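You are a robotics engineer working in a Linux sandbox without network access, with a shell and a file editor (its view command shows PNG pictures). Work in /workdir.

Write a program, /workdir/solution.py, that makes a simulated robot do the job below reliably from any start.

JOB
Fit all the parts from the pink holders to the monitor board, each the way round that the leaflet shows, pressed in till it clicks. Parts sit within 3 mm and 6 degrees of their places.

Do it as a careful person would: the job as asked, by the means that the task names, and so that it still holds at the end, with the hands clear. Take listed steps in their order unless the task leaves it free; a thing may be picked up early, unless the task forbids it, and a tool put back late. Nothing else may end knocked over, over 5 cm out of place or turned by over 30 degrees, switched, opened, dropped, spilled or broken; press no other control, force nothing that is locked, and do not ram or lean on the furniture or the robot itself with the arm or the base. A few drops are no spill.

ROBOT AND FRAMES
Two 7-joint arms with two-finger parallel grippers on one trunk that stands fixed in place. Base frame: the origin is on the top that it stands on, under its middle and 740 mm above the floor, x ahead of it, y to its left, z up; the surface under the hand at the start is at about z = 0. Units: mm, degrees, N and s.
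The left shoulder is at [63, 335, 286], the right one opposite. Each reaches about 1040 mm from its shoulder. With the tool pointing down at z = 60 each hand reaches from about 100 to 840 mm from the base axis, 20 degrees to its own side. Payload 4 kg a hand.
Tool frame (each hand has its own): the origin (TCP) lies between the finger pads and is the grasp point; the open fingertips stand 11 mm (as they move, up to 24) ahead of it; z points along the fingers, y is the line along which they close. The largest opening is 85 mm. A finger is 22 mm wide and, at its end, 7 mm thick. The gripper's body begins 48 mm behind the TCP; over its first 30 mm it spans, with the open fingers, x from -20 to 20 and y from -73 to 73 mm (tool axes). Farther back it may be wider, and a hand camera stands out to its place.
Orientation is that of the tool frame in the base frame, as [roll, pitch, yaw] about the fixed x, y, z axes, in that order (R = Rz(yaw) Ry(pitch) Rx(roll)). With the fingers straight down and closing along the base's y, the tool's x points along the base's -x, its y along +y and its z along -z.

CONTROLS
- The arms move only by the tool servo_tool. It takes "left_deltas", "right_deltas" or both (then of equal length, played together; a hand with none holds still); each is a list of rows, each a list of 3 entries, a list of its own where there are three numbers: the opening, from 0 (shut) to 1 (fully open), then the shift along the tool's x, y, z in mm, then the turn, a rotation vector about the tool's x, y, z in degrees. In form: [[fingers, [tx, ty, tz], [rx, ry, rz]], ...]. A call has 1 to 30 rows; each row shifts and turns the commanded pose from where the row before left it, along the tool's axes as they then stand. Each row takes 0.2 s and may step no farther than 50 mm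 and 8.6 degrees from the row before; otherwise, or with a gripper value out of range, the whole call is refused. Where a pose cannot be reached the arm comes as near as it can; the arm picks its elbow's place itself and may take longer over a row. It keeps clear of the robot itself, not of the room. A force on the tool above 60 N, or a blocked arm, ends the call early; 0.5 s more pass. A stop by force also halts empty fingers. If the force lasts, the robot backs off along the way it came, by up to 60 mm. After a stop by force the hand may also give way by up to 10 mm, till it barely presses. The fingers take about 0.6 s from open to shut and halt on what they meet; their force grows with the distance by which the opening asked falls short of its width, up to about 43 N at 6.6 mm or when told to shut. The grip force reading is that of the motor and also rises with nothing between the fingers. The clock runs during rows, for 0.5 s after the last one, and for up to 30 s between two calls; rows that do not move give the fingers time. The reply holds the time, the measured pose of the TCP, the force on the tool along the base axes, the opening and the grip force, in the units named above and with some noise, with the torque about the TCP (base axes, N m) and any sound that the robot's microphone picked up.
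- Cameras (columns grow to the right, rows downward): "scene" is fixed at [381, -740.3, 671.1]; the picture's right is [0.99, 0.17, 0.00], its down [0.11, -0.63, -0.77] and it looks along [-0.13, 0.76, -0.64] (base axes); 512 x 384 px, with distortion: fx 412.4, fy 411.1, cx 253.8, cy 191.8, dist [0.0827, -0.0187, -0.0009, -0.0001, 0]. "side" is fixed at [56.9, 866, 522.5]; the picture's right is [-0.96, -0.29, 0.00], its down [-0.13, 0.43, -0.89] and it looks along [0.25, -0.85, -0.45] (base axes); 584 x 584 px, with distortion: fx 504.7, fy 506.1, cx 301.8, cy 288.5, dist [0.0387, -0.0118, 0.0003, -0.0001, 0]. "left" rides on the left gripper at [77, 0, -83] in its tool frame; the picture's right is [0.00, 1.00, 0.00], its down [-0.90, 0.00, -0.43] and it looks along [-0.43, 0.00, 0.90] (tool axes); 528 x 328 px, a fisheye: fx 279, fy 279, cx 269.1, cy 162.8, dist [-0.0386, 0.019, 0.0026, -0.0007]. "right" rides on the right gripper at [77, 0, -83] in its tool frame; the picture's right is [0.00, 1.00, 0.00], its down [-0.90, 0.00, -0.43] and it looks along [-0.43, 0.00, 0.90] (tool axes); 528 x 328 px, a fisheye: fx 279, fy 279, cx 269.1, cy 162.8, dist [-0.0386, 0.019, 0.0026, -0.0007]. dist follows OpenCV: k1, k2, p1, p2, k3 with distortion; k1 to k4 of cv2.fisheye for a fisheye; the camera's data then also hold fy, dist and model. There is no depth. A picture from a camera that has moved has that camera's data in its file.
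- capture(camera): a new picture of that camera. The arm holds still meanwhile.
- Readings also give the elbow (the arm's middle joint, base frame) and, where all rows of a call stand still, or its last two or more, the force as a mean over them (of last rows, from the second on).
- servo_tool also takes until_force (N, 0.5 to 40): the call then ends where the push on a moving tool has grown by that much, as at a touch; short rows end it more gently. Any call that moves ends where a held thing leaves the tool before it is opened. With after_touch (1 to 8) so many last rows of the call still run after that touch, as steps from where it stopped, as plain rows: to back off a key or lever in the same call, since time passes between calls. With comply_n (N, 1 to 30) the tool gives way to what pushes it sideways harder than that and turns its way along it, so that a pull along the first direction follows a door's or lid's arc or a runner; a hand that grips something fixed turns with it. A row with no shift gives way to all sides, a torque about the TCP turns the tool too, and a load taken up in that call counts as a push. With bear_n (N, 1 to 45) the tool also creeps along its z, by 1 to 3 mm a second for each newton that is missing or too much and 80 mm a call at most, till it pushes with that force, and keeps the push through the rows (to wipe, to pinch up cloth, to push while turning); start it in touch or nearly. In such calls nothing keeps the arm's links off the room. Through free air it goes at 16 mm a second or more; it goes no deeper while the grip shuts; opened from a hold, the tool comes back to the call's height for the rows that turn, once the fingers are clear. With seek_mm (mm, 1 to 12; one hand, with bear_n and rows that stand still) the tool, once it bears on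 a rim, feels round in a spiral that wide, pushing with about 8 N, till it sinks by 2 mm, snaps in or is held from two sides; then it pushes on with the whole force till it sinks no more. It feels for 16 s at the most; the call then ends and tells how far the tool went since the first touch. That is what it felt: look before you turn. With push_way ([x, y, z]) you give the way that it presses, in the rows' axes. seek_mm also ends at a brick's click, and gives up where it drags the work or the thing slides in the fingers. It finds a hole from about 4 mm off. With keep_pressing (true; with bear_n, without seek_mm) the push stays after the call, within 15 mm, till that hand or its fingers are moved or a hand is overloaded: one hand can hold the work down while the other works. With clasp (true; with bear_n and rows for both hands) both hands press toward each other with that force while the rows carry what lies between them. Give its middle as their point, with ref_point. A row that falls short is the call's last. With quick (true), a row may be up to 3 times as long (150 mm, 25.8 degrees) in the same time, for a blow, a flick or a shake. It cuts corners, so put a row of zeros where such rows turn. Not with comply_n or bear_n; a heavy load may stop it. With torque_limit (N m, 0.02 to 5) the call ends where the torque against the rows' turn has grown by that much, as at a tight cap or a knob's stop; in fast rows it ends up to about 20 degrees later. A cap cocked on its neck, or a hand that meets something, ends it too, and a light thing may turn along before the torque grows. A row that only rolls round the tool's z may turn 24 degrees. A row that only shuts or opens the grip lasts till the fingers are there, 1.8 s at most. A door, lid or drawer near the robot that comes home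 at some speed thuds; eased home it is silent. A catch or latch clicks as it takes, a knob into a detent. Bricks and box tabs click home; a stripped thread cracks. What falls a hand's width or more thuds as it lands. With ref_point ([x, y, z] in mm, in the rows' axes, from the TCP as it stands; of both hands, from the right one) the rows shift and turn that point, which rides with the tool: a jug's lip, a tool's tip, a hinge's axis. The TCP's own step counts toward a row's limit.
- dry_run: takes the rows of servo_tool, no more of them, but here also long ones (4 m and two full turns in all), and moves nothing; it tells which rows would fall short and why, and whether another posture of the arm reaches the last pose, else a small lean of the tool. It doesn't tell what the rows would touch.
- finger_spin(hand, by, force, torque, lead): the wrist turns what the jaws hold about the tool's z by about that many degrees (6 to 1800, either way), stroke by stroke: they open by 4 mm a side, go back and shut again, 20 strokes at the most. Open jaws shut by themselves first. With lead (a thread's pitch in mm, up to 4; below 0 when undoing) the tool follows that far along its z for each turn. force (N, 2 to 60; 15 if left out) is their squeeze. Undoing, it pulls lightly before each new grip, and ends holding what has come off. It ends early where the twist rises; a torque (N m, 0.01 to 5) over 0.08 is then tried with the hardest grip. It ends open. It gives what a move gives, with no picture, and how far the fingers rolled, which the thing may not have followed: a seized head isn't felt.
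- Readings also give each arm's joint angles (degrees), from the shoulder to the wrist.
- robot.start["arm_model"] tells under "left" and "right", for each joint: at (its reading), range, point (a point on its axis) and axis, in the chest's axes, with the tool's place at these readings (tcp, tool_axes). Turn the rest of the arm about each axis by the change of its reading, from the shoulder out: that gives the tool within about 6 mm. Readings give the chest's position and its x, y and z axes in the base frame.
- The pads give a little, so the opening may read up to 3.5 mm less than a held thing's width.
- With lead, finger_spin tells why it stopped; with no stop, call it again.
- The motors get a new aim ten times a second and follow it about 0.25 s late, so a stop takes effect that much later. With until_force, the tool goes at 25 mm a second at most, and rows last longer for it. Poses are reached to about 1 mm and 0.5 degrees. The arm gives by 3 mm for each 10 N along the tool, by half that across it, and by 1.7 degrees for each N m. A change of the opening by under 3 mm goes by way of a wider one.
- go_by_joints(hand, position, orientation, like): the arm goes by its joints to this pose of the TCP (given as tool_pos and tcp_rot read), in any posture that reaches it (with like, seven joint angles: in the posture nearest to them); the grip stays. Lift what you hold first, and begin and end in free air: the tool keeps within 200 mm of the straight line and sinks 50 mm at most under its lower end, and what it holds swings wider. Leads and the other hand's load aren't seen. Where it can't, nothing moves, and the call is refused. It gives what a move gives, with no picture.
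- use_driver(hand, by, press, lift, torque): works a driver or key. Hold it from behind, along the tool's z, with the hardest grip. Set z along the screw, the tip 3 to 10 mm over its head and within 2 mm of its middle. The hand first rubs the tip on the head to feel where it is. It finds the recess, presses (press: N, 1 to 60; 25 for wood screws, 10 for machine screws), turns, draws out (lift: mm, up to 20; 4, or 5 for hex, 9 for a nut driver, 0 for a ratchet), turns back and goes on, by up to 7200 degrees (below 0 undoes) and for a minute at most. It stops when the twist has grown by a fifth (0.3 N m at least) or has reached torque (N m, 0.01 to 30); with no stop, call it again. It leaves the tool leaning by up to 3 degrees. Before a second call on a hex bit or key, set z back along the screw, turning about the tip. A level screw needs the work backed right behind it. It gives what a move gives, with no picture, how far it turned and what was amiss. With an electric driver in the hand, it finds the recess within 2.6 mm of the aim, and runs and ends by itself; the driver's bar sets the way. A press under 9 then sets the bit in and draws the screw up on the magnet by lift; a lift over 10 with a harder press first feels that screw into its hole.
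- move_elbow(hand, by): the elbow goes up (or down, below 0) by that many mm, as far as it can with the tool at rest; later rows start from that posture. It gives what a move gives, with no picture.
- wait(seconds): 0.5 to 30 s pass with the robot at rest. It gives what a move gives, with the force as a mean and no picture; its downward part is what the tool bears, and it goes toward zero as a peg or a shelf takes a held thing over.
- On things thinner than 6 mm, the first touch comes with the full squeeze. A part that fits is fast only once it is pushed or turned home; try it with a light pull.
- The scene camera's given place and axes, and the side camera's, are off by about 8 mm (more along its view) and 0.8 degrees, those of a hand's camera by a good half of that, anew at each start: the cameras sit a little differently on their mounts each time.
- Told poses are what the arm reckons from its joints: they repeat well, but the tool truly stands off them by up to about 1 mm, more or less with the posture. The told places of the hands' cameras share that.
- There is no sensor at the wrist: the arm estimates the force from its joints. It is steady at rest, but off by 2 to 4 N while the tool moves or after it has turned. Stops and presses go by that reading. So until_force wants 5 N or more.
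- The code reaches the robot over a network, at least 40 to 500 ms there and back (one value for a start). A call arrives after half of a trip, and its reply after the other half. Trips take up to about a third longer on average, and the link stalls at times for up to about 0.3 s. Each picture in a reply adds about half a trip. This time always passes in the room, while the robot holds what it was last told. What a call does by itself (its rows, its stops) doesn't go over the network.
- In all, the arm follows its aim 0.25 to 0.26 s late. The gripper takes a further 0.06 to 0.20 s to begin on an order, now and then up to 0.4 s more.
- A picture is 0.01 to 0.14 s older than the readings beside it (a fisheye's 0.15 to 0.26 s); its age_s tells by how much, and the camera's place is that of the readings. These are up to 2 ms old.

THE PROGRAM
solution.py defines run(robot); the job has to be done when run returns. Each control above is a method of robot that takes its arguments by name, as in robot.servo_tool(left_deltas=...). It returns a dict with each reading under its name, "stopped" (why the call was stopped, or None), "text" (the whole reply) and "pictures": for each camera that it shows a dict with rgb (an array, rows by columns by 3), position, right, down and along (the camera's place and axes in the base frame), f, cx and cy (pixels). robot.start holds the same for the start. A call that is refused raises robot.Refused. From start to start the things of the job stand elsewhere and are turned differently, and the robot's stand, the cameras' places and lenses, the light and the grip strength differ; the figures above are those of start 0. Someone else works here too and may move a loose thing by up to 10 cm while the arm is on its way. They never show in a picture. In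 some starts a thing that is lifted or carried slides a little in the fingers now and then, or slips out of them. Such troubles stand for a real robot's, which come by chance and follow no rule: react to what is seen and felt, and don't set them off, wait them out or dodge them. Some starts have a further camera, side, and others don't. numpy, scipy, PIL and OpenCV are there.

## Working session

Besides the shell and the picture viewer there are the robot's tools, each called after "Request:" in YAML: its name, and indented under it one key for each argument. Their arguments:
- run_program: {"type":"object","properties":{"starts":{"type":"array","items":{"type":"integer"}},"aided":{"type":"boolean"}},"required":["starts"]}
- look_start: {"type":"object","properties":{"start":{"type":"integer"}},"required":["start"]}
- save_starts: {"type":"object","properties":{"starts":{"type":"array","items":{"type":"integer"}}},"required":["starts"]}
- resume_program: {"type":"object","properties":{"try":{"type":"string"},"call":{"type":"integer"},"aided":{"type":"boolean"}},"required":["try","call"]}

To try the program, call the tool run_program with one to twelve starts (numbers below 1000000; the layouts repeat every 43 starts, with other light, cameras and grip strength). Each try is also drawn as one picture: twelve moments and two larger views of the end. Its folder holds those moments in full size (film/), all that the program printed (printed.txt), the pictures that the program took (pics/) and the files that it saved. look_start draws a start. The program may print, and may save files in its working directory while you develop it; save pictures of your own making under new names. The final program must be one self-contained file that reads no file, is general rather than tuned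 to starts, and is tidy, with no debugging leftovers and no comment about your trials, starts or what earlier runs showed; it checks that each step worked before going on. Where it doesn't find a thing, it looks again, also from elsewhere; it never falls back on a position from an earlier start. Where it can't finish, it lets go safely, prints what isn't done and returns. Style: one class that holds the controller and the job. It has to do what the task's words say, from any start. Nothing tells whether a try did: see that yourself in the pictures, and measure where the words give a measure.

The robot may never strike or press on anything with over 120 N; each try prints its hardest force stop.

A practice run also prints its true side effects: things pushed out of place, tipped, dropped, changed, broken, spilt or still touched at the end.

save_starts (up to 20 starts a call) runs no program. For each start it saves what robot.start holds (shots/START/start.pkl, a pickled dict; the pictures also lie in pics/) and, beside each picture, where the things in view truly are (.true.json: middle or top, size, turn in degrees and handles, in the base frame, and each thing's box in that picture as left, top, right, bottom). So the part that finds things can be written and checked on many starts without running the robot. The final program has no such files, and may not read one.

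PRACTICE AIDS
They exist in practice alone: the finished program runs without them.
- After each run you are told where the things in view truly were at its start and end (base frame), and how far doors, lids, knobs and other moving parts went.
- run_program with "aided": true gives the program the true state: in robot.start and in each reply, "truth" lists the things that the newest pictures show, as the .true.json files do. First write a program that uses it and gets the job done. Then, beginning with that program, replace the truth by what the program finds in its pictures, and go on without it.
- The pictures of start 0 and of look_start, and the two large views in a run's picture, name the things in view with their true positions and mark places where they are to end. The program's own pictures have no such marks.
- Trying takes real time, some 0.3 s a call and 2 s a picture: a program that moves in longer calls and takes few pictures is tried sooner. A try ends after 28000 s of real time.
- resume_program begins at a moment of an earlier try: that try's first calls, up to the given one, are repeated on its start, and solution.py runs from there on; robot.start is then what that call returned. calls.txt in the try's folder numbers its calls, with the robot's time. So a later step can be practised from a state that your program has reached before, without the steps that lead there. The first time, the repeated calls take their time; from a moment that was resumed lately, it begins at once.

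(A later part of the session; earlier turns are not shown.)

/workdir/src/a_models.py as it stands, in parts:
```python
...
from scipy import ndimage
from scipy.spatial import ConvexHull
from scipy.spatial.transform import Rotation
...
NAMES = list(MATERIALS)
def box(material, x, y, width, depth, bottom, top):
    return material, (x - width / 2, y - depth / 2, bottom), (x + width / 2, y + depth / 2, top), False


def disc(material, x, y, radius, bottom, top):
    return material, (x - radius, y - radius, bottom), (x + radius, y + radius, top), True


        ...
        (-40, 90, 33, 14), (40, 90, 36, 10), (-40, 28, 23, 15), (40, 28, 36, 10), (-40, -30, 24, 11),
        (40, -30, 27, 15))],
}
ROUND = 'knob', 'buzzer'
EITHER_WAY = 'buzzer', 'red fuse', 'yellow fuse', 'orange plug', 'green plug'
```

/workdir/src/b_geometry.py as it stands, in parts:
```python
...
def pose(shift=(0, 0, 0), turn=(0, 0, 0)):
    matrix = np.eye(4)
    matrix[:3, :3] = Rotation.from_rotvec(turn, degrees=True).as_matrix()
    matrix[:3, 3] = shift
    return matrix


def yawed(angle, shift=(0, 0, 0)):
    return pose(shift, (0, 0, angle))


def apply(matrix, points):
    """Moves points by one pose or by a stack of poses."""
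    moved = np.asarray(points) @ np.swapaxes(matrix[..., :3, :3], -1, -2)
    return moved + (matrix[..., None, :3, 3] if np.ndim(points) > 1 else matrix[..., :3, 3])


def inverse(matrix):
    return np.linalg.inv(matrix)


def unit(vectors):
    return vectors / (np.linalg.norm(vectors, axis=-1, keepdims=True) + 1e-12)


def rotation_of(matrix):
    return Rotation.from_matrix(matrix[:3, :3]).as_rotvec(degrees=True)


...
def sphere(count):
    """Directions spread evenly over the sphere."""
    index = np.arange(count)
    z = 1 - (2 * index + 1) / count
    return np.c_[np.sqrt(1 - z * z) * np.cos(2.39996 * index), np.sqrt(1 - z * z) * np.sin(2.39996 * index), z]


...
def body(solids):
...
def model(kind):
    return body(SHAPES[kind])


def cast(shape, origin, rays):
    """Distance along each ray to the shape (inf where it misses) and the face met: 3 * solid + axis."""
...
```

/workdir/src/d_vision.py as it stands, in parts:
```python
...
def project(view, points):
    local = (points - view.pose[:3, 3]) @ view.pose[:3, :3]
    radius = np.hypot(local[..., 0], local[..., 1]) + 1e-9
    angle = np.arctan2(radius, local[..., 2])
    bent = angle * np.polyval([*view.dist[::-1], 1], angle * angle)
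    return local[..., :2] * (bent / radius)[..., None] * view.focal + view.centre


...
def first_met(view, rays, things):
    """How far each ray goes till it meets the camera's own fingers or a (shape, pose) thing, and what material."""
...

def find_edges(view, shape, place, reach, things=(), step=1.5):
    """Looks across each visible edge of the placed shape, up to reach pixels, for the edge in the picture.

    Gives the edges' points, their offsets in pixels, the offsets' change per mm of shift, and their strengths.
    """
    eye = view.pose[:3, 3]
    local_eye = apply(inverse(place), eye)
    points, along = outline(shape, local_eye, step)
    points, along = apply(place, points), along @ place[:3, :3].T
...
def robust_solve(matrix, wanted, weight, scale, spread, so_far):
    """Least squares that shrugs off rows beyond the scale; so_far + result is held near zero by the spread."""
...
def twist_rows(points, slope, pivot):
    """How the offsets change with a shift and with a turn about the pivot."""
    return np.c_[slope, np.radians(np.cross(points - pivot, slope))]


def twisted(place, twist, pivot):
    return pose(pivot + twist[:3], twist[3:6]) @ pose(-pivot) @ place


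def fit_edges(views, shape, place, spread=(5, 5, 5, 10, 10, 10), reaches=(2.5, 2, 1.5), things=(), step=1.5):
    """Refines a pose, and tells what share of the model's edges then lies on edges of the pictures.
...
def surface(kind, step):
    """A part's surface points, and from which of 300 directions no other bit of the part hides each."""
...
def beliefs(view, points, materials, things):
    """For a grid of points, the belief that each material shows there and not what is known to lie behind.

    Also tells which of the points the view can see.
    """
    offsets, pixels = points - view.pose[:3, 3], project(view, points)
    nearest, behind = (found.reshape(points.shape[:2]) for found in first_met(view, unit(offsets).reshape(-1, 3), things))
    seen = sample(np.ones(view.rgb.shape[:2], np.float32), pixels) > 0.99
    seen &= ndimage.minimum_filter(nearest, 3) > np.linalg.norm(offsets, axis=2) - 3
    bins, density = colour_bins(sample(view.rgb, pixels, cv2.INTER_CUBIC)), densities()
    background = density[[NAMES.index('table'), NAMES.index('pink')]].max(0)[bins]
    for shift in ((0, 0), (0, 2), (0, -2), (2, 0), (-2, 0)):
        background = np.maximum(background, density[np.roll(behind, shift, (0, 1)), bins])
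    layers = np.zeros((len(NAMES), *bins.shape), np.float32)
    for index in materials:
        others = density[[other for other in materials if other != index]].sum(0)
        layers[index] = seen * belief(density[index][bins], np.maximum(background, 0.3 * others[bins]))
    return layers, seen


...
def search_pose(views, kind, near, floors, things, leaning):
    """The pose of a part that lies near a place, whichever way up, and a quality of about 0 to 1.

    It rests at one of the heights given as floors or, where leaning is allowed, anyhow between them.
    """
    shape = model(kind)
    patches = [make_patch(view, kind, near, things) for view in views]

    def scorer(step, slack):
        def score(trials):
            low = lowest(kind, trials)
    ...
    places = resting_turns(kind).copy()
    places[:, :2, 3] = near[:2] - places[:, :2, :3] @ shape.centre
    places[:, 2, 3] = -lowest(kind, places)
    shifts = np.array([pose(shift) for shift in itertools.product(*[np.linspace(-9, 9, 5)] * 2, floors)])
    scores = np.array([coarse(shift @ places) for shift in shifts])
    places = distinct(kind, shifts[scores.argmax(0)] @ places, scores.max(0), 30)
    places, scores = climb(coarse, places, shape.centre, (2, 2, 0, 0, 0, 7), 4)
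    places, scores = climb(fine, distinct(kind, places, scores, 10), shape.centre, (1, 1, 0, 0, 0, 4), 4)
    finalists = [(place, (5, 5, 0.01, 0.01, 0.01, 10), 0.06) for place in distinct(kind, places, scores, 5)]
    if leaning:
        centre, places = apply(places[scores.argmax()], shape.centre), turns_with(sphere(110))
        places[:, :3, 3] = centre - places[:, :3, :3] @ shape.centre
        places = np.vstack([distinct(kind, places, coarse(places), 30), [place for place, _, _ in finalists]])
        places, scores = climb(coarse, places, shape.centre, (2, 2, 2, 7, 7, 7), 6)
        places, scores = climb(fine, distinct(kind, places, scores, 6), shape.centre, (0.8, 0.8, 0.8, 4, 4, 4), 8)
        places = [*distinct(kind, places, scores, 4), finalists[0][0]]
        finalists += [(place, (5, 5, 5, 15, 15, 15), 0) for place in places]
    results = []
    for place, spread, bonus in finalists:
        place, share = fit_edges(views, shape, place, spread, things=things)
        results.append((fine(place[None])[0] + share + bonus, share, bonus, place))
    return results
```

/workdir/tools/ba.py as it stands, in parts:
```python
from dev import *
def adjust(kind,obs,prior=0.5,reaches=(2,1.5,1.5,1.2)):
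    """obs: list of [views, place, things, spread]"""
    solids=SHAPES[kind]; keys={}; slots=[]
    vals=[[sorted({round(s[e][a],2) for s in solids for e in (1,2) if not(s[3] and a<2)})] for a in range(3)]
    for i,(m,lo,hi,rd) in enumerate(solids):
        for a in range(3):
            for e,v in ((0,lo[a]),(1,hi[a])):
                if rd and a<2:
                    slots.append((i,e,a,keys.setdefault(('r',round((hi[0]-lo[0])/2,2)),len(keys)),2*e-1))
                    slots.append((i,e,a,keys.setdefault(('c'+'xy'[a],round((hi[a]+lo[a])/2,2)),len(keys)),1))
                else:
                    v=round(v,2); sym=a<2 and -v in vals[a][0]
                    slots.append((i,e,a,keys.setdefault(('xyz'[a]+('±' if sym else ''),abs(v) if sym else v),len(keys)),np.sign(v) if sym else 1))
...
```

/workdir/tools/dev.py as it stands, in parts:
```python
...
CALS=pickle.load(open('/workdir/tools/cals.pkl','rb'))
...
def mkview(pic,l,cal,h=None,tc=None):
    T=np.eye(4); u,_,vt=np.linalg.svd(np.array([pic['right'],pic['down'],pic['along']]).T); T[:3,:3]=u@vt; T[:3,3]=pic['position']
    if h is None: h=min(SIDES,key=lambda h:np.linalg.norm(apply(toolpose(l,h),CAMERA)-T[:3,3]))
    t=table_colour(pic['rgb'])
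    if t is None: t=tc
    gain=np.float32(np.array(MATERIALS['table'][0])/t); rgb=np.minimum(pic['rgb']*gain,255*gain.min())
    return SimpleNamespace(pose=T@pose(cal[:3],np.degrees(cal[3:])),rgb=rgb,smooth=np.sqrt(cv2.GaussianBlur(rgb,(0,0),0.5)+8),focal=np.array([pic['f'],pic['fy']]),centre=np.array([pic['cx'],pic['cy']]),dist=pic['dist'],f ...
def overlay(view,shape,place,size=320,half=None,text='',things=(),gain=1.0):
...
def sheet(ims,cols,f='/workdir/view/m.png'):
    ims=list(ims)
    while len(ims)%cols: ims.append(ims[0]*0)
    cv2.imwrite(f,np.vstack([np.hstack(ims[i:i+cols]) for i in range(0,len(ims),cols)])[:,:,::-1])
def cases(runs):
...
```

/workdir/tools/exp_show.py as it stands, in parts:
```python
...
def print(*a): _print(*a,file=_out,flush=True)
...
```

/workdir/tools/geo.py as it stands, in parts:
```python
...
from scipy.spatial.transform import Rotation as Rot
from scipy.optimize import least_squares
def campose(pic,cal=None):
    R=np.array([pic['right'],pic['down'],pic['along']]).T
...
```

View /workdir/view/m.png

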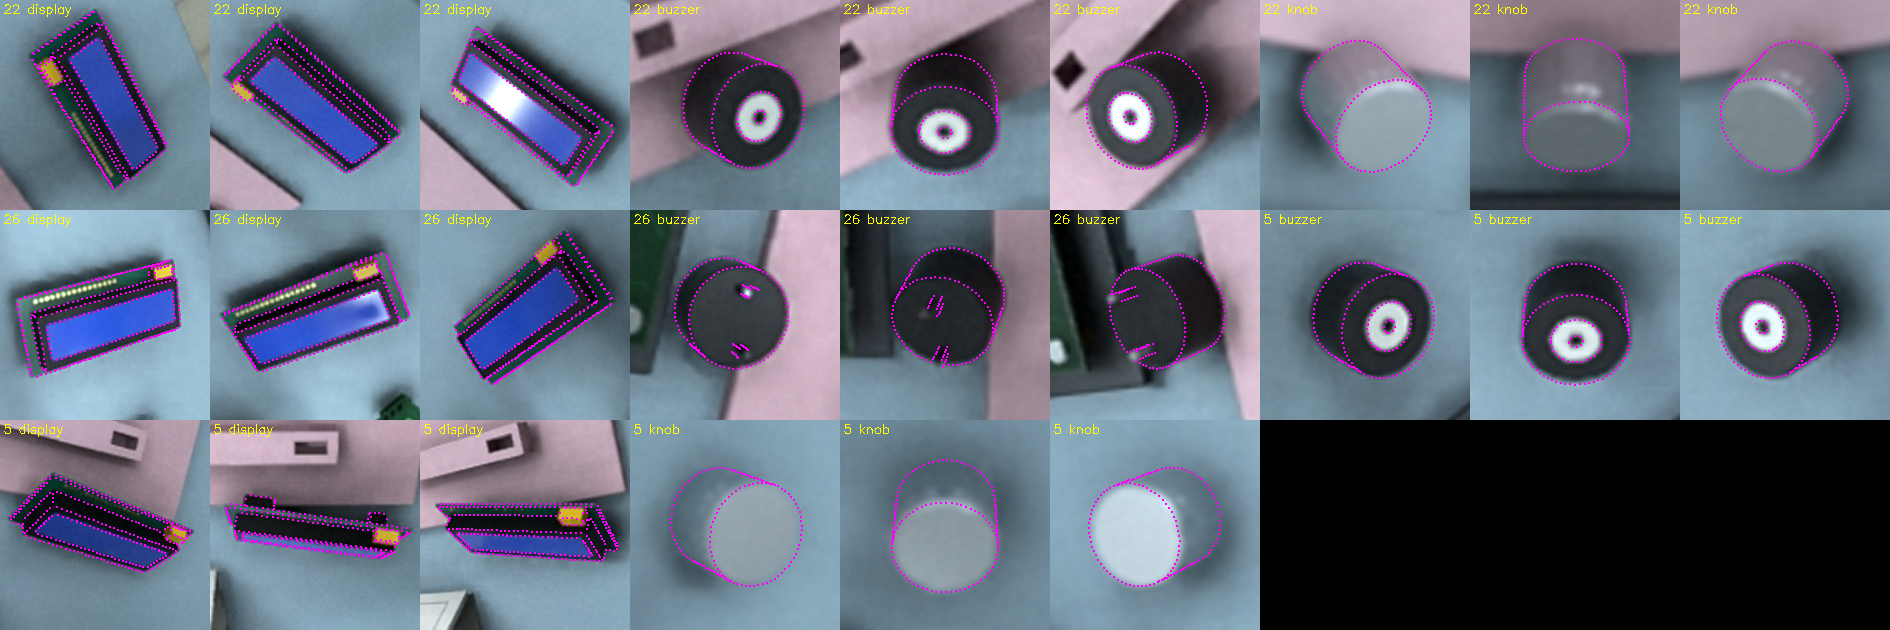

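```bash
cd /workdir; python3 - <<'E'
s=open('src/a_models.py').read()
s=s.replace('''        (40, -30, 27, 15))],
}
''','''        (40, -30, 27, 15))],
    # These three are room to keep out of, margins included.
    'leaflet': [box('white', 0, 146, 436, 322, -200, 7)],
    'stand': [disc('grey', 0, 0, 68, 0, 115), disc('grey', -15, 0, 50, 0, 300),
              disc('grey', 60, 332, 55, 0, 400), disc('grey', 60, -332, 55, 0, 400)],
    'bench': [box('white', 0, 440, 2000, 110, 0, 2000), box('white', 720, 120, 560, 540, 0, 52),
              box('white', 750, 275, 500, 220, 0, 275)],
}
LEAFLET_SLOPE = 63
''')
open('src/a_models.py','w').write(s)
s=open('src/d_vision.py').read()
s=s.replace('''    background = density[[NAMES.index('table'), NAMES.index('pink')]].max(0)[bins]
''','''    background = density[list({NAMES.index('table'), NAMES.index('pink')} - materials)].max(0)[bins]
''')
s=s.replace("others = density[[other for other in materials if other != index]].sum(0)","others = density[list(materials - {index})].sum(0)")
s=s.replace('''    results = []
    for place, spread, bonus in finalists:
        place, share = fit_edges(views, shape, place, spread, things=things)
        results.append((fine(place[None])[0] + share + bonus, share, bonus, place))
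    return results
''','''    results = []
    for place, spread, bonus in finalists:
        place, share = fit_edges(views, shape, place, spread, things=things)
        results.append(SimpleNamespace(kind=kind, place=place, quality=fine(place[None])[0] + share + bonus, edges=share))
    return max(results, key=lambda part: part.quality)
''')
s=s.replace('''    """The pose of a part that lies near a place, whichever way up, and a quality of about 0 to 1.
''','''    """The part that best explains the views near a place, whichever way up; a good fit has a quality near 1.
''')
open('src/d_vision.py','w').write(s)
open('src/e_survey.py','w').write('''

# ---------------------------------------------------------------- maps of the bench

MAP_CORNER, MAP_SIZE = np.array([-150, -750]), np.array([950, 1500])


def height_map(things):
    """The height of the highest thing over each square mm of the bench."""
    heights = np.zeros(MAP_SIZE, np.float32)
    for shape, place in things:
        for solid in shape.solids:
            corners = apply(place, list(itertools.product(*zip(*solid[1:3]))))[:, :2] - MAP_CORNER
            low, high = (np.clip(end, 0, MAP_SIZE).astype(int) for end in (corners.min(0), corners.max(0) + 1))
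            area = heights[low[0]:high[0], low[1]:high[1]]
            cells = np.indices(area.shape).reshape(2, -1).T + low + MAP_CORNER + 0.5
            above = apply(inverse(place), np.c_[cells, np.full(len(cells), 2500)])
            depth = cast(body([solid]), above, np.broadcast_to(-place[2, :3], above.shape))[0]
            np.maximum(area, 2500 - depth.reshape(area.shape), out=area)
    return heights


def widened(heights, margin):
    return cv2.dilate(heights, cv2.getStructuringElement(cv2.MORPH_ELLIPSE, (2 * margin + 1,) * 2))


def height_at(heights, points):
    cells = np.clip(points[..., :2] - MAP_CORNER, 0, MAP_SIZE - 1).astype(int)
    return heights[cells[..., 0], cells[..., 1]]


def bench_grid(step, height=0):
    """Points all over the bench; the height is a number or a map."""
    grid = np.dstack(np.meshgrid(np.arange(-20, 740, step), np.arange(-520, 600, step), indexing='ij')).astype(float)
    return np.dstack([grid, height_at(height, grid) if np.ndim(height) else np.full(grid.shape[:2], height)])


def sharpness(view, points):
    """How many pixels of a view fall on a square mm of the bench at these points."""
    offsets = view.pose[:3, 3] - points
    return view.focal.prod() * offsets[..., 2] / np.linalg.norm(offsets, axis=-1) ** 3


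def mosaic(views, grid, materials, things):
    """For each material, the share of the views that show it at each point of the grid."""
    total, weight = np.zeros((len(NAMES), *grid.shape[:2]), np.float32), np.full(grid.shape[:2], 0.05)
    for view in views:
        near = np.abs(grid - view.pose[:3, 3]).max(2) < 1.1 * view.pose[2, 3] + 50
        area = np.ix_(near.any(1), near.any(0))
        if near.any():
            layers, seen = beliefs(view, grid[area], materials, things)
            detail = sharpness(view, grid[area]) * seen
            weight[area] += detail
            for index in materials:
                total[index][area] += detail * np.maximum(layers[index], 0)
    return total / weight


def best_views(views, point, things, count=3):
    """The views that show a point in most detail."""
    def shows(view):
        offset, pixel = point - view.pose[:3, 3], project(view, point)
        return (offset @ view.pose[:3, 2] > 0 and (pixel > 12).all() and (pixel < np.array(view.rgb.shape[1::-1]) - 12).all()
                and first_met(view, unit(offset)[None], things)[0][0] > np.linalg.norm(offset) - 20)
    return sorted(filter(shows, views), key=lambda view: -sharpness(view, point))[:count]


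# ---------------------------------------------------------------- finding things

def match_slab(layer, step, inside, ring):
    """The pose, facing the robot, at which a rectangle best covers a layer and a ring round it does not.

    Both are given as (x from, x to, y from, y to). Also gives the difference in cover, at best 1.
    """
    reach = int(math.hypot(max(np.abs(ring[:2])), max(np.abs(ring[2:]))) / step) + 1
    cells = np.dstack(np.meshgrid(*[np.arange(-reach, reach + 1) * step] * 2, indexing='ij'))
    best = -1, None
    for yaw in np.arange(-135, -44, 1.5):
        x, y = np.moveaxis(cells @ yawed(yaw)[:2, :2], 2, 0)
        core, whole = (np.clip(np.minimum.reduce([x - a, b - x, y - c, d - y]) / step + 0.5, 0, 1)
                       for a, b, c, d in (inside, ring))
        kernel = core / core.sum() - (whole - core) / (whole - core).sum()
        scores = cv2.filter2D(layer, -1, kernel, borderType=cv2.BORDER_CONSTANT)
        if scores.max() > best[0]:
            best = scores.max(), yawed(yaw, bench_grid(step).reshape(-1, 3)[scores.argmax()])
    return best[1], best[0]


def find_board(views):
    """The board's pose to a few mm, or None."""
    green = NAMES.index('board')
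    layer = mosaic(views, bench_grid(2.5, 15), {green}, [(model('stand'), np.eye(4))])[green]
    place, cover = match_slab(layer, 2.5, (-118, 118, -78, 78), (-138, 138, -98, 98))
    return place if cover > 0.3 else None


def find_holders(views, things):
    """The holders as (shape, pose) things; each is told from the other by its sockets."""
    pink, grid = NAMES.index('pink'), bench_grid(2.5, 5)
    layer, found = mosaic(views, grid, {pink}, things)[pink], []
    for _ in range(2):
        place, cover = match_slab(layer, 2.5, (-76, 76, -128, 128), (-90, 90, -142, 142))
        if cover > 0.3:
            layer[(np.abs(apply(inverse(place), grid)[..., :2]) < (80, 132)).all(2)] = 0
            near = best_views(views, place[:3, 3], things)
            fits = [(model(kind), *fit_edges(near, model(kind), place, LEVEL, (4, 3, 2, 1.5), things, 3))
                    for kind in ('wide holder', 'short holder')]
            found.append(max(fits, key=lambda fit: fit[2])[:2])
    return found


def find_leaflet(views, board):
    """The pose of the leaflet's sheet, from the patch beyond the board where no view shows the bench."""
    table, pink, grid = NAMES.index('table'), NAMES.index('pink'), bench_grid(2.5)
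    bare = np.zeros(grid.shape[:2])
    for view in views:
        seen = sum(mosaic([view], grid, {index}, [])[index] for index in (table, pink))
        bare = np.maximum(bare, cv2.blur(seen, (3, 3)))
    local = apply(inverse(board), grid)
    layer = np.where((local[..., 1] > 85) & (np.abs(local[..., 0]) < 440), 1 - np.minimum(bare, 1), 0.5)
    place, cover = match_slab(layer, 2.5, (-210, 210, 0, 100), (-235, 235, -25, 100))
    return place @ pose(turn=(LEAFLET_SLOPE, 0, 0)) if cover > 0.3 else None


def calibrate(views, board):
    """The correction to a hand camera's given place that fits all its views to one board, and that board's pose."""
    mount, shape = np.eye(4), model('board')
    spread = np.r_[6, 6, 6, 1, 1, 1, 10, 10, 0.01, 0.01, 0.01, 3, np.full(3 * len(views), 0.3)]
    total = np.zeros(len(spread))
    for reach in (9, 7, 5, 4, 3, 2, 2, 1.5, 1.5):
        rows, wanted, weight = [], [], []
        for index, view in enumerate(views):
            own = slice(12 + 3 * index, 15 + 3 * index)
            moved = SimpleNamespace(**{**vars(view), 'pose': view.pose @ mount})
            points, offset, slope, strength = find_edges(moved, shape, pose(total[own]) @ board, reach, step=2.5)
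            camera = -twist_rows(points, slope, moved.pose[:3, 3]) @ np.kron(np.eye(2), moved.pose[:3, :3])
            rows.append(np.c_[camera, twist_rows(points, slope, board[:3, 3]), np.zeros((len(points), 3 * len(views)))])
            rows[-1][:, own] = slope
            wanted.append(offset)
            weight.append(strength)
        rows, wanted, weight = np.vstack(rows), np.concatenate(wanted), np.concatenate(weight)
        change = robust_solve(rows, wanted, weight, reach / 3, spread, total)
        total += change
        mount, board = mount @ pose(change[:3], change[3:6]), twisted(board, change[6:12], board[:3, 3])
    return mount, board, (weight * np.exp(-((rows @ change - wanted) / 0.7) ** 2)).mean(), total


def fit_part(views, kind, near, ground, things):
    """The part of this kind near a point, on the ground's height map or leaning on the things round it."""
    radius = np.linalg.norm(model(kind).size) / 2 + 3
    around = height_at(ground, near + radius * np.linspace(0, 1, 12)[:, None, None] * sphere(100))
    levels, counts = np.unique(np.minimum(around, 37).round(1), return_counts=True)
    floors = list(levels[np.argsort(-counts)[:3]])
    floors += [level - PIN_LENGTH for level in floors if level in SOCKET_TOPS]
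    crowded = any(math.dist(place[:2, 3], near[:2]) < radius + shape.size.max() / 2 < 100 for shape, place in things)
    return search_pose(views, kind, near, floors, things, crowded or len(levels) > 1)


def spot_part(views, kind, ground, things, tries=3):
    """Looks all over the views for a part that is not yet among the things; None where there is none."""
    shape, points = model(kind), surface(kind, 1.2)
    shares = np.bincount(points.material, points.area, len(NAMES)) / points.area.sum()
    grid = bench_grid(2.5, cv2.blur(widened(np.minimum(ground, 25), 8), (15, 15)) + min(shape.size) / 2 + 2)
    layers = mosaic(views, grid, set(shape.material), things)
    cells = math.sqrt(shape.area) / 2.5
    score = np.zeros(grid.shape[:2])
    for index in set(shape.material):
        inner, outer = (cv2.GaussianBlur(layers[index], (0, 0), cells * width) for width in (0.3, 0.9))
        score += np.minimum(2 * (inner - outer), shares[index])
    best = None
    for _ in range(tries):
        near, peak = grid.reshape(-1, 3)[score.argmax()], score.max()
        score[np.linalg.norm(grid - near, axis=2) < 15 + shape.size.max() / 2] = 0
        chosen = best_views(views, near, things)
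        if peak > 0.08 and chosen and (best is None or best.quality < 0.85):
            part = fit_part(chosen, kind, near, ground, things); part.peak = peak
            if part.quality > (best.quality if best else 0.2):
                best = part
    return best
''')
s=open('src/a_models.py').read()
s+='''PIN_LENGTH = 7
SOCKET_TOPS = np.float32([14, 24.6])
'''
open('src/a_models.py','w').write(s)
s=open('src/d_vision.py').read()
s=s.replace('''def find_edges(view''','''LEVEL = 5, 5, 0.01, 0.01, 0.01, 10


def find_edges(view''',1).replace("(place, (5, 5, 0.01, 0.01, 0.01, 10), 0.06)","(place, LEVEL, 0.06)")
open('src/d_vision.py','w').write(s)
s=open('tools/dev.py').read().replace("[a-d]_*","[a-f]_*")
open('tools/dev.py','w').write(s)
open('tools/t_cal.py','w').write('''from dev import *
for r in sys.argv[1].split(','):
    s=int(r.split('start')[1]); L=pickle.load(open(f'/workdir/runs/{r}/log.pkl','rb')); T=L[-1][2]
    B=[t for t in T if t['name']=='monitor main board'][0]; V=[]
    for h,i in (('left',0),('right',9)):
        v=[mkview(e[1],e[2],np.zeros(6),h) for e in L[i:i+9]]; t0=time.time()
        b=find_board(v[:5]); t1=time.time()
        m,b2,q,tot=calibrate(v[4:],b)
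        print(s,h,(b[:2,3]-B['centre'][:2]),rotation_of(b)[2].round(1),(b2[:2,3]-B['centre'][:2]),rotation_of(b2)[2].round(2),'q %.2f'%q,tot[:6],'old',CALS[s,h][:3],np.degrees(CALS[s,h][3:]),'%.1f %.1f'%(t1-t0,time.time()-t1)); print('    ',tot[12:].reshape(-1,3).round(1).tolist())
        for u in v: u.pose=u.pose@m
        V+=v
    pickle.dump((V,b2,T),open(f'/workdir/tools/sv{s}.pkl','wb'))
''')
E
cd tools; python3 t_cal.py 014_start5,014_start22,014_start26,014_start29
```

```text
5 left [7.5 2.5] -90.0 [ 2.91 -2.76] -90.19 q 0.53 [-1.36  0.9  -6.25  0.08 -0.43  0.42] old [-3.28 -1.42 -6.93] [ 0.01 -0.36  0.2 ] 1.0 1.1
     [[-0.4, -0.6, 0.0], [-0.7, -0.9, 0.3], [1.6, 0.2, -0.4], [0.2, 1.7, -0.1], [-0.7, -0.5, -0.2]]
5 right [2.5 0. ] -90.0 [ 0.2  -0.33] -89.07 q 0.50 [ 1.68 -2.71 -4.44 -0.05  0.11 -0.66] old [ 2.3  -1.23 -3.24] [ 0.29 -0.11  0.25] 0.8 1.5
     [[0.2, 0.7, -0.4], [0.2, 0.0, 0.0], [-0.1, -0.3, -0.5], [-0.0, -0.3, 0.4], [-0.3, -0.1, 0.7]]
22 left [-5.  0.] -90.0 [ 0.34 -0.39] -90.05 q 0.55 [ 4.04 -5.53 -4.08 -0.34  0.28  0.38] old [ 4.36 -4.99 -3.82] [-0.14  0.25  0.3 ] 1.0 1.3
     [[0.3, -0.3, -0.0], [0.0, -0.1, 0.2], [-0.3, 0.2, -0.7], [0.0, -0.1, 0.4], [-0.0, 0.4, 0.4]]
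22 right [-2.5 -7.5] -91.5 [-0.7   0.48] -89.43 q 0.48 [-3.92 -1.42 -9.82 -0.34 -0.06 -1.01] old [-5.31 -0.32 -8.8 ] [ 0.11 -0.02 -0.42] 0.8 1.2
     [[0.3, 0.8, -0.4], [0.1, -0.2, -0.1], [-0.2, -0.5, -0.5], [-0.2, -0.2, 0.4], [-0.1, 0.1, 0.7]]
26 left [-7.5  0. ] -90.0 [-0.86  0.35] -90.43 q 0.56 [ 4.44 -5.13 -1.77 -0.35  0.37  0.34] old [ 5.14 -4.42 -1.52] [-0.23  0.48 -0.11] 0.8 1.5
     [[-0.1, -0.1, 0.0], [0.1, -0.1, 0.1], [-0.3, 0.2, -0.7], [-0.0, -0.1, 0.5], [0.3, 0.2, 0.2]]
26 right [-5.  -2.5] -90.0 [-2.67 -1.85] -91.22 q 0.52 [ 0.19 -1.26  5.47 -0.35 -0.62  0.93] old [-2.11  2.68  6.3 ] [-0.13 -0.52 -0.33] 0.8 1.0
     [[0.7, -0.2, -0.3], [1.1, -1.0, -0.5], [-2.5, -0.0, 0.2], [-0.4, 2.5, 0.7], [1.2, -1.3, 0.8]]
29 left [0. 5.] -88.5 [ 0.42 -0.66] -90.66 q 0.55 [ 0.99 -1.24  1.77 -0.32 -0.08  0.75] old [ 0.33 -1.07  1.87] [-0.24  0.15  0.09] 0.7 1.3
     [[-0.1, -0.2, -0.1], [0.3, -0.1, -0.0], [-0.3, 0.1, -0.7], [0.1, -0.0, 0.6], [0.0, 0.2, 0.4]]
29 right [ 0.  -2.5] -90.0 [0.21 0.18] -89.81 q 0.58 [-2.75  3.99  5.99  0.14  0.3  -0.12] old [-2.88  4.1   6.23] [0.26 0.23 0.04] 0.8 1.2
     [[0.3, 0.2, -0.0], [0.1, -0.1, 0.3], [-0.3, -0.2, -0.7], [-0.0, 0.1, 0.3], [-0.1, 0.0, 0.3]]
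```

```bash
cd /workdir/tools; cat > t_a.py <<'E'
from dev import *
ims=[]
for s,h,i in ((5,'left',0),(26,'right',9),(22,'left',0),(29,'right',9)):
    L=pickle.load(open(f'/workdir/runs/014_start{s}/log.pkl','rb')); T=L[-1][2]
    B=[t for t in T if t['name']=='monitor main board']; print(B)
    b=yawed(-90,np.array(B[0]['centre'])*[1,1,0])
    for e in L[i:i+9]:
        v=mkview(e[1],e[2],CALS[s,h],h)
        p,q=fit_edges([v],model('board'),b,(5,5,5,.01,.01,2),(6,4,3,2,1.5))
        print(s,h,e[0],e[2][h+'_tool_pos'],e[2][h+'_tcp_rot'],np.round(e[2][h+'_joint angles']),(p-b)[:3,3],rotation_of(p)[2].round(2),'%.2f'%q,e[1].get('age_s'))
        if e[0]=='board' and s in(5,26): ims.append(overlay(v,model('board'),p,450,140))
sheet(ims,4)
E
python3 t_a.py
```

```text
[{'name': 'monitor main board', 'centre': [355.0, 55.0, 19.0], 'size': [244.0, 164.0, 37.0], 'yaw': -90.0, 'tilt': 0, 'foot_top_z': [0.0, 37.0]}]
5 left survey [229.9, 429.7, 260.0] [-180.0, 0.2, 90.1] [-14. -13.  14. 127.   3.  66. -64.] [ 1.53 -4.06 -2.64] -90.06 0.62 0.195
5 left survey [449.8, 420.0, 299.9] [-180.0, 0.1, 90.2] [-12.  13.   2.  92.  -1.  74. -76.] [-0.06 -2.26 -1.25] -89.97 0.57 0.215
5 left survey [380.2, 260.1, 240.1] [180.0, 0.1, 90.2] [  10.    7.   -2.  112.    0.   61. -102.] [ 0.34 -2.4  -2.11] -90.01 0.52 0.209
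5 left survey [219.8, 199.8, 240.1] [179.9, 0.2, 89.9] [  17.  -10.  -18.  128.   -4.   61. -123.] [ 2.58 -3.26 -3.15] -90.04 0.55 0.212
5 left survey [330.3, 70.0, 239.7] [179.9, 0.2, 89.9] [  30.   14.  -17.  104.    4.   62. -138.] [ 0.74 -1.35 -0.35] -89.95 0.60 0.192
5 left board [355.2, 76.5, 143.6] [179.9, 0.2, 89.9] [  30.   24.  -14.  111.    8.   46. -138.] [ 0.54 -1.61  0.14] -89.99 0.52 0.198
5 left board [374.6, 58.7, 105.1] [-179.9, 10.0, 10.0] [ 35.  34.  -1. 102.  -8.  51. -40.] [ 0.53 -0.58 -1.01] -89.97 0.50 0.199
5 left board [378.2, 46.7, 113.6] [179.8, -20.1, 160.1] [ 24.  44. -23.  86.   9.  71. 152.] [ 0.53 -1.74  0.31] -89.93 0.63 0.218
5 left board [355.0, 21.8, 96.3] [-179.7, -25.0, 89.7] [  61.   44.    9.   88.    8.   69. -148.] [ 0.51 -1.26  0.46] -89.99 0.66 0.19
[{'name': 'monitor main board', 'centre': [305.0, 5.0, 19.0], 'size': [244.0, 164.0, 37.0], 'yaw': -90.0, 'tilt': 0, 'foot_top_z': [0.0, 37.0]}]
26 right survey [230.4, -370.3, 259.8] [179.9, 0.2, -90.0] [-13. -16.   0. 128.   0.  68. -76.] [ 1.31  2.82 -0.87] -90.05 0.66 0.181
26 right survey [449.8, -359.8, 300.4] [-179.9, 0.0, -90.0] [ -4.  12.   1.  94.  -0.  74. -85.] [-0.79  4.51 -3.9 ] -89.97 0.61 0.174
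26 right survey [380.0, -199.7, 239.9] [-179.9, 0.0, -90.0] [  21.   10.   -1.  109.    0.   61. -112.] [-0.31  1.33 -2.14] -89.9 0.62 0.16
26 right survey [219.8, -140.1, 240.1] [-179.9, 0.0, -90.0] [  47.   -3.   -3.  123.   -0.   60. -140.] [ 1.15  0.61 -0.85] -89.94 0.61 0.189
26 right survey [330.3, -9.8, 239.7] [-180.0, -0.1, -90.0] [  41.   19.  -12.   96.    4.   65. -144.] [ 0.91  0.07 -0.32] -89.94 0.61 0.159
26 right board [305.1, -16.8, 143.7] [-180.0, -0.1, -90.0] [  44.   25.  -10.  109.    6.   47. -148.] [ 0.54  0.17 -0.08] -90.0 0.55 0.181
26 right board [324.4, 1.5, 105.4] [179.9, 9.9, -10.0] [ 39.  34.  -9. 102.  -4.  50. -54.] [ 0.09 -0.05 -1.08] -89.99 0.54 0.167
26 right board [327.9, 13.5, 113.5] [-179.8, -19.9, -160.1] [ 36.  43. -17.  86.   2.  70. 149.] [ 0.53 -0.01  0.37] -89.96 0.66 0.161
26 right board [305.3, 38.2, 95.9] [179.9, -24.8, -89.6] [  72.   48.   15.   82.    1.   74. -150.] [ 0.51 -0.16  0.15] -89.97 0.65 0.182
[{'name': 'monitor main board', 'centre': [355.0, 55.0, 19.0], 'size': [244.0, 164.0, 37.0], 'yaw': -90.0, 'tilt': 0, 'foot_top_z': [0.0, 37.0]}]
22 left survey [230.2, 429.6, 259.8] [179.9, 0.0, 89.8] [-13. -13.  14. 127.   3.  66. -65.] [ 1.92 -5.35 -3.15] -89.97 0.61 0.209
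22 left survey [450.4, 420.2, 300.0] [-180.0, -0.2, 89.8] [-12.  13.   2.  92.  -0.  74. -76.] [-0.48 -3.61 -2.97] -89.94 0.56 0.189
22 left survey [380.4, 260.1, 239.7] [180.0, -0.1, 89.8] [  11.    7.   -2.  112.    0.   61. -102.] [ 0.1  -2.07 -2.1 ] -89.96 0.51 0.207
22 left survey [220.0, 199.8, 239.8] [-179.9, 0.0, 90.1] [  17.  -10.  -18.  128.   -3.   61. -123.] [ 1.8   0.97 -2.11] -89.96 0.51 0.186
22 left survey [329.9, 69.8, 240.2] [179.9, -0.1, 90.1] [  30.   14.  -18.  104.    5.   62. -139.] [ 0.75 -0.31 -0.4 ] -89.95 0.55 0.218
22 left board [355.2, 76.9, 144.0] [179.9, -0.1, 90.1] [  31.   24.  -13.  111.    7.   46. -138.] [ 0.56 -0.32 -0.11] -90.02 0.50 0.188
22 left board [374.5, 57.9, 105.1] [179.9, 9.9, 9.9] [ 35.  34.  -1. 102.  -9.  51. -40.] [-0.19 -0.29 -1.24] -89.92 0.47 0.187
22 left board [378.3, 46.5, 113.5] [179.8, -20.2, 160.3] [ 24.  44. -23.  86.   8.  71. 152.] [ 0.28 -0.23  0.3 ] -89.98 0.60 0.19
22 left board [354.7, 21.6, 96.4] [-179.9, -25.2, 90.1] [  61.   45.    9.   87.    9.   69. -148.] [0.52 0.22 0.22] -89.97 0.60 0.217
[{'name': 'monitor main board', 'centre': [355.0, 5.0, 19.0], 'size': [244.0, 164.0, 37.0], 'yaw': -90.0, 'tilt': 0, 'foot_top_z': [0.0, 37.0]}, {'name': 'monitor main board', 'centre': [349.0, 4.0, 19.0], 'size': [244.0, 164.0, 37.0], 'yaw': -92.0, 'tilt': 0, 'foot_top_z': [0.0, 37.0]}]
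29 right survey [230.0, -370.0, 259.8] [179.9, 0.0, -90.0] [-13. -16.   0. 128.   0.  67. -77.] [ 2.49  3.54 -2.76] -90.02 0.67 0.237
29 right survey [449.9, -360.0, 300.0] [179.9, 0.0, -90.0] [ -4.  12.   1.  94.  -0.  74. -85.] [-0.1   2.44 -2.96] -90.06 0.65 0.246
29 right survey [380.3, -200.0, 239.8] [179.9, 0.0, -90.0] [  20.   10.   -3.  109.    0.   61. -112.] [ 0.61  1.19 -2.07] -89.96 0.59 0.233
29 right survey [219.8, -140.2, 239.8] [179.9, 0.0, -90.0] [  46.   -3.   -4.  123.   -0.   60. -139.] [ 2.84  2.16 -3.65] -90.01 0.63 0.229
29 right survey [330.0, -9.9, 239.7] [-180.0, -0.1, -89.9] [  42.   19.  -11.   96.    4.   65. -144.] [ 0.9  -0.2  -0.53] -89.97 0.58 0.215
29 right board [355.2, -16.8, 143.8] [-180.0, -0.1, -89.9] [  40.   28.   -9.  103.    6.   49. -142.] [ 0.65 -0.2   0.02] -89.99 0.54 0.223
29 right board [374.8, 1.2, 105.8] [179.9, 9.8, -10.2] [ 36.  38.  -8.  94.  -4.  54. -50.] [-0.06  0.13 -1.45] -89.97 0.49 0.244
29 right board [378.3, 13.7, 113.4] [-179.8, -19.8, -160.0] [ 31.  48. -22.  77.   7.  75. 149.] [-0.02 -0.19  0.1 ] -89.96 0.66 0.243
29 right board [354.9, 38.5, 96.2] [179.8, -24.9, -89.7] [  64.   50.    8.   75.    7.   76. -150.] [ 0.44 -0.15  0.07] -90.01 0.64 0.231
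```

View /workdir/view/m.png

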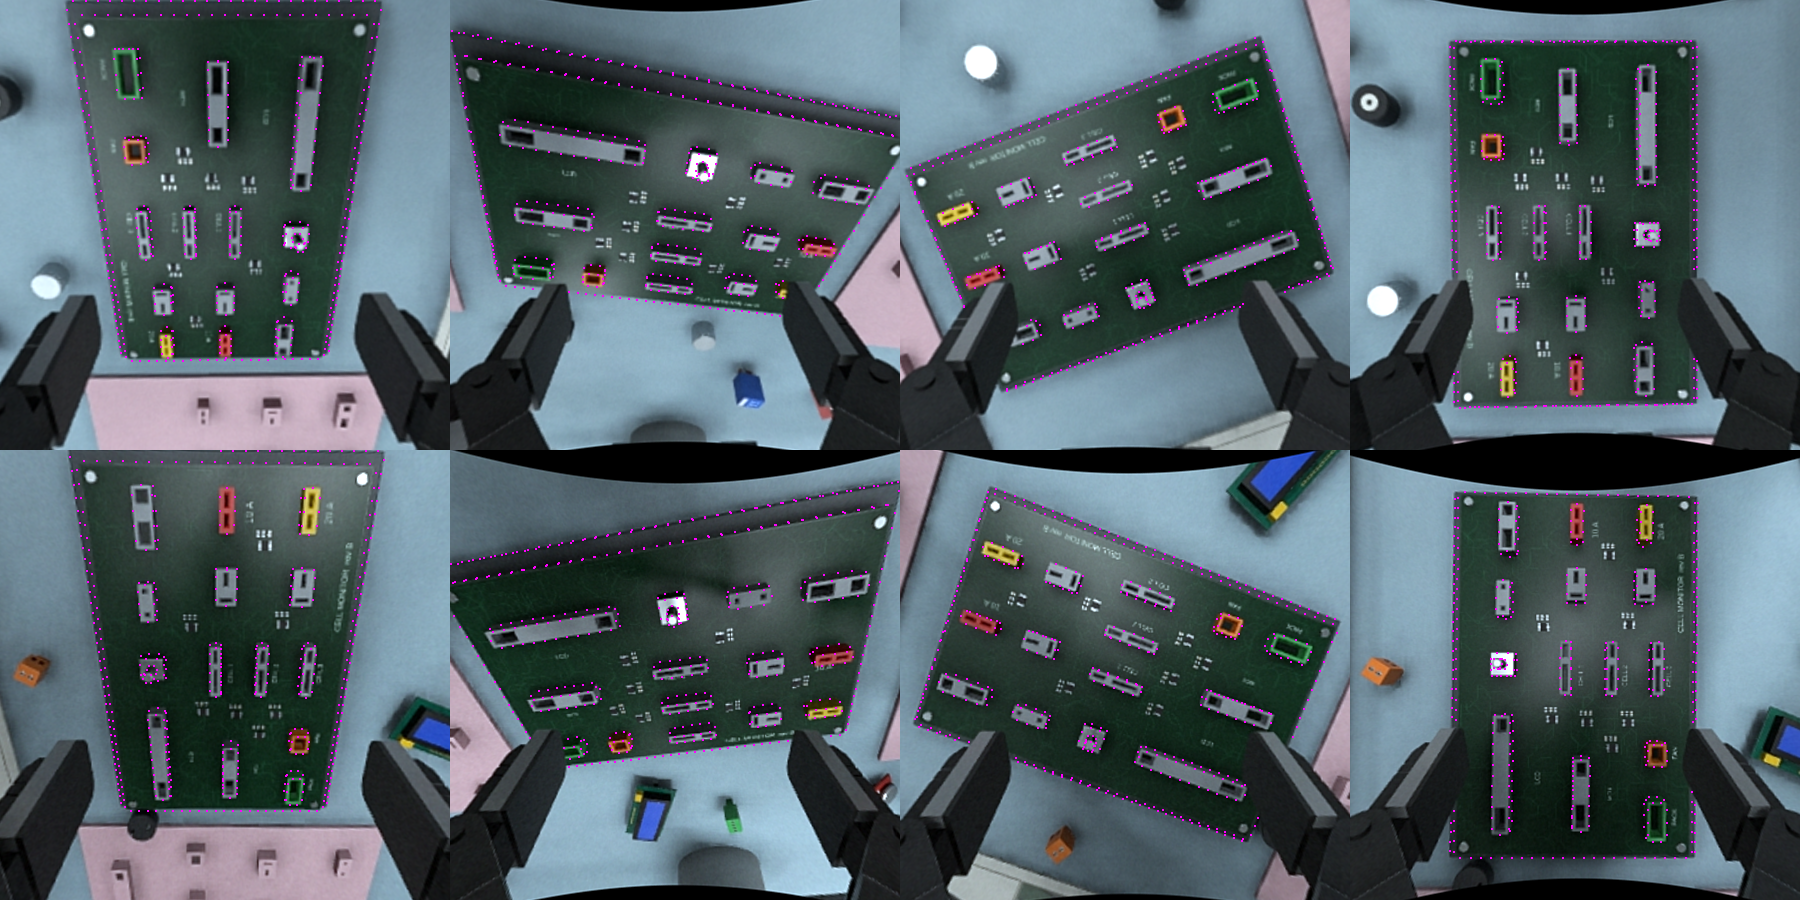

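```bash
cd /workdir; python3 - <<'E'
s=open('src/e_survey.py').read()
a=s.index("def calibrate("); b=s.index("def fit_part(")
s=s[:a]+'''def calibrate(views, board):
    """Corrects the places of one hand camera's views so that all show the same board.

    Gives the correction, the board's pose, and how many views showed the board.
    """
    corners, mount = np.array([(x, y, 20) for x in (-80, 80) for y in (-55, 55)]), np.eye(4)
    for reaches in ((9, 7, 5, 3, 2, 1.5), (6, 4, 2, 1.5)):
        sightings = []
        for view in views:
            place, share = fit_edges([view], model('board'), board, (10, 10, 10, 1, 1, 3), reaches, step=2.5)
            if share > 0.38:
                weight = (200 / math.dist(view.pose[:3, 3], board[:3, 3])) ** POWER
                sightings.append((view.pose, apply(inverse(view.pose) @ place, corners), weight))

        def errors(x):
            wanted = apply(board @ yawed(x[8], (x[6], x[7], 0)), corners)
            return np.concatenate([x * np.r_[[0.05] * 3, [0.5] * 3, [0.02] * 3]] + [
                weight * (apply(eye @ pose(x[:3], x[3:6]), seen) - wanted).ravel() for eye, seen, weight in sightings])

        x = least_squares(errors, np.zeros(9), loss='cauchy').x
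        mount, board = mount @ pose(x[:3], x[3:6]), board @ yawed(x[8], (x[6], x[7], 0))
        for view in views:
            view.pose = view.pose @ pose(x[:3], x[3:6])
    return mount, board, len(sightings)


'''+s[b:]
open('src/e_survey.py','w').write(s)
s=open('src/a_models.py').read()
s=s.replace("from scipy.spatial import","from scipy.optimize import least_squares\nfrom scipy.spatial import")
open('src/a_models.py','w').write(s)
open('tools/t_cal.py','w').write('''import dev
from dev import *
dev.POWER=float(sys.argv[2]); first=int(sys.argv[3]); E=[]
for r in sys.argv[1].split(','):
    s=int(r.split('start')[1]); L=pickle.load(open(f'/workdir/runs/{r}/log.pkl','rb')); T=L[-1][2]
    B=[t for t in T if t['name']=='monitor main board'][0]; V=[]
    for h,i in (('left',0),('right',9)):
        v=[mkview(e[1],e[2],np.zeros(6),h) for e in L[i:i+9]]; t0=time.time()
        b=find_board(v[:5]); t1=time.time()
        m,b2,q=calibrate(v[first:],b)
        for u in v[:first]: u.pose=u.pose@m
        print(s,h,(b2[:2,3]-B['centre'][:2]),rotation_of(b2)[2].round(2),q,m[:3,3],rotation_of(m),'old',CALS[s,h][:3],np.degrees(CALS[s,h][3:]),'%.1f'%(time.time()-t1))
        CALS[s,h]=np.r_[m[:3,3],np.radians(rotation_of(m))]
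        V+=v
    pickle.dump((V,b2,T),open(f'/workdir/tools/sv{s}.pkl','wb'))
fits=pickle.load(open('fits.pkl','rb'))
for (s,kind,t,views,things),f in zip(cases(sys.argv[1].split(',')),fits):
    p,q=fit_edges(views,model(kind),f[3],(5,5,5,.01,.01,5),(3,2.5,2,1.5),things)
    E.append((*(apply(p,model(kind).centre)-t['centre'])[:2],p[2,3]-f[3][2,3],views[0].hand=='left',s))
E=np.array(E)
for k in (0,1): print(k,'mean',E[E[:,3]==k,:3].mean(0),'sd',E[E[:,3]==k,:3].std(0))
print('rms',np.sqrt((E[:,:3]**2).mean(0)),'max',abs(E[:,:3]).max(0))
''')
E
cd tools; R=014_start5,014_start22,014_start26,014_start29; python3 t_cal.py $R 0 4; python3 t_cal.py $R 2 0; python3 t_cal.py $R 1 0
```

```text
5 left [ 0.77 -1.47] -89.5 5 [-3.4  -1.85 -6.95] [-0.14 -0.24 -0.29] old [-3.28 -1.42 -6.93] [ 0.01 -0.36  0.2 ] 1.1
5 right [-0.04 -0.39] -89.5 5 [ 1.53 -1.87 -4.15] [ 0.21  0.19 -0.15] old [ 2.3  -1.23 -3.24] [ 0.29 -0.11  0.25] 1.1
22 left [ 0.28 -0.36] -89.38 5 [ 3.58 -5.71 -4.08] [-0.35  0.39 -0.31] old [ 4.36 -4.99 -3.82] [-0.14  0.25  0.3 ] 1.2
22 right [-0.84  0.4 ] -89.67 5 [-4.45 -0.36 -9.54] [-0.04  0.09 -0.69] old [-5.31 -0.32 -8.8 ] [ 0.11 -0.02 -0.42] 1.2
26 left [-0.9   0.33] -90.59 5 [ 4.31 -5.39 -1.79] [-0.42  0.41  0.5 ] old [ 5.14 -4.42 -1.52] [-0.23  0.48 -0.11] 1.2
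26 right [0.39 0.12] -89.59 5 [-2.81  2.06  6.11] [-0.31 -0.28 -0.64] old [-2.11  2.68  6.3 ] [-0.13 -0.52 -0.33] 1.2
29 left [ 0.34 -0.65] -89.93 5 [ 0.47 -1.62  1.86] [-0.38  0.04 -0.02] old [ 0.33 -1.07  1.87] [-0.24  0.15  0.09] 1.2
29 right [0.08 0.16] -90.69 5 [-2.34  3.41  5.96] [0.   0.15 0.78] old [-2.88  4.1   6.23] [0.26 0.23 0.04] 1.2
0 mean [-0.11  0.21 -0.14] sd [0.43 0.43 0.36]
1 mean [ 0.73 -1.04 -0.35] sd [0.67 0.86 0.39]
rms [0.76 1.   0.46] max [2.09 2.91 1.17]
5 left [ 0.77 -1.45] -90.15 9 [-3.16 -1.18 -6.98] [ 0.04 -0.31  0.37] old [-3.28 -1.42 -6.93] [ 0.01 -0.36  0.2 ] 2.0
5 right [ 0.03 -0.37] -89.85 9 [ 2.39 -2.8  -4.34] [-0.1  -0.07  0.16] old [ 2.3  -1.23 -3.24] [ 0.29 -0.11  0.25] 2.1
22 left [ 0.24 -0.37] -90.17 9 [ 4.12 -5.4  -4.1 ] [-0.31  0.25  0.48] old [ 4.36 -4.99 -3.82] [-0.14  0.25  0.3 ] 1.9
22 right [-0.78  0.43] -89.71 9 [-3.9  -1.24 -9.83] [-0.31 -0.08 -0.66] old [-5.31 -0.32 -8.8 ] [ 0.11 -0.02 -0.42] 2.2
26 left [-0.89  0.41] -90.03 9 [ 4.07 -5.1  -1.78] [-0.33  0.46 -0.08] old [ 5.14 -4.42 -1.52] [-0.23  0.48 -0.11] 2.1
26 right [0.36 0.08] -89.94 9 [-2.25  2.32  6.1 ] [-0.24 -0.45 -0.32] old [-2.11  2.68  6.3 ] [-0.13 -0.52 -0.33] 2.0
29 left [ 0.35 -0.66] -90.06 9 [ 0.2  -1.71  1.7 ] [-0.44  0.13  0.12] old [ 0.33 -1.07  1.87] [-0.24  0.15  0.09] 2.0
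29 right [0.09 0.18] -89.93 9 [-2.79  3.82  5.89] [0.1  0.3  0.02] old [-2.88  4.1   6.23] [0.26 0.23 0.04] 2.2
0 mean [-0.1   0.09 -0.09] sd [0.47 0.37 0.38]
1 mean [ 0.83 -0.87 -0.24] sd [0.68 0.74 0.37]
rms [0.82 0.84 0.42] max [2.14 2.78 0.93]
5 left [ 0.85 -1.57] -90.1 9 [-3.29 -1.25 -7.17] [ 0.02 -0.28  0.34] old [-3.28 -1.42 -6.93] [ 0.01 -0.36  0.2 ] 1.9
5 right [ 0.12 -0.22] -89.91 9 [ 2.41 -3.   -4.65] [-0.15 -0.08  0.21] old [ 2.3  -1.23 -3.24] [ 0.29 -0.11  0.25] 1.9
22 left [ 0.29 -0.44] -90.16 9 [ 4.03 -5.52 -4.16] [-0.33  0.28  0.48] old [ 4.36 -4.99 -3.82] [-0.14  0.25  0.3 ] 2.0
22 right [-0.7   0.57] -89.86 9 [ -4.07  -1.14 -10.12] [-0.27 -0.02 -0.51] old [-5.31 -0.32 -8.8 ] [ 0.11 -0.02 -0.42] 1.9
26 left [-0.88  0.37] -89.97 9 [ 4.14 -5.12 -1.74] [-0.31  0.43 -0.16] old [ 5.14 -4.42 -1.52] [-0.23  0.48 -0.11] 1.9
26 right [0.4  0.19] -89.95 9 [-2.29  2.25  5.99] [-0.25 -0.45 -0.31] old [-2.11  2.68  6.3 ] [-0.13 -0.52 -0.33] 1.9
29 left [ 0.44 -0.79] -90.01 9 [ 0.09 -1.89  1.48] [-0.48  0.16  0.09] old [ 0.33 -1.07  1.87] [-0.24  0.15  0.09] 2.1
29 right [0.15 0.29] -89.93 9 [-2.78  3.83  5.73] [0.11 0.3  0.02] old [-2.88  4.1   6.23] [0.26 0.23 0.04] 2.1
0 mean [-0.19  0.03  0.09] sd [0.47 0.39 0.4 ]
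1 mean [ 0.74 -0.86 -0.16] sd [0.66 0.74 0.37]
rms [0.78 0.84 0.41] max [2.04 2.73 1.23]
```

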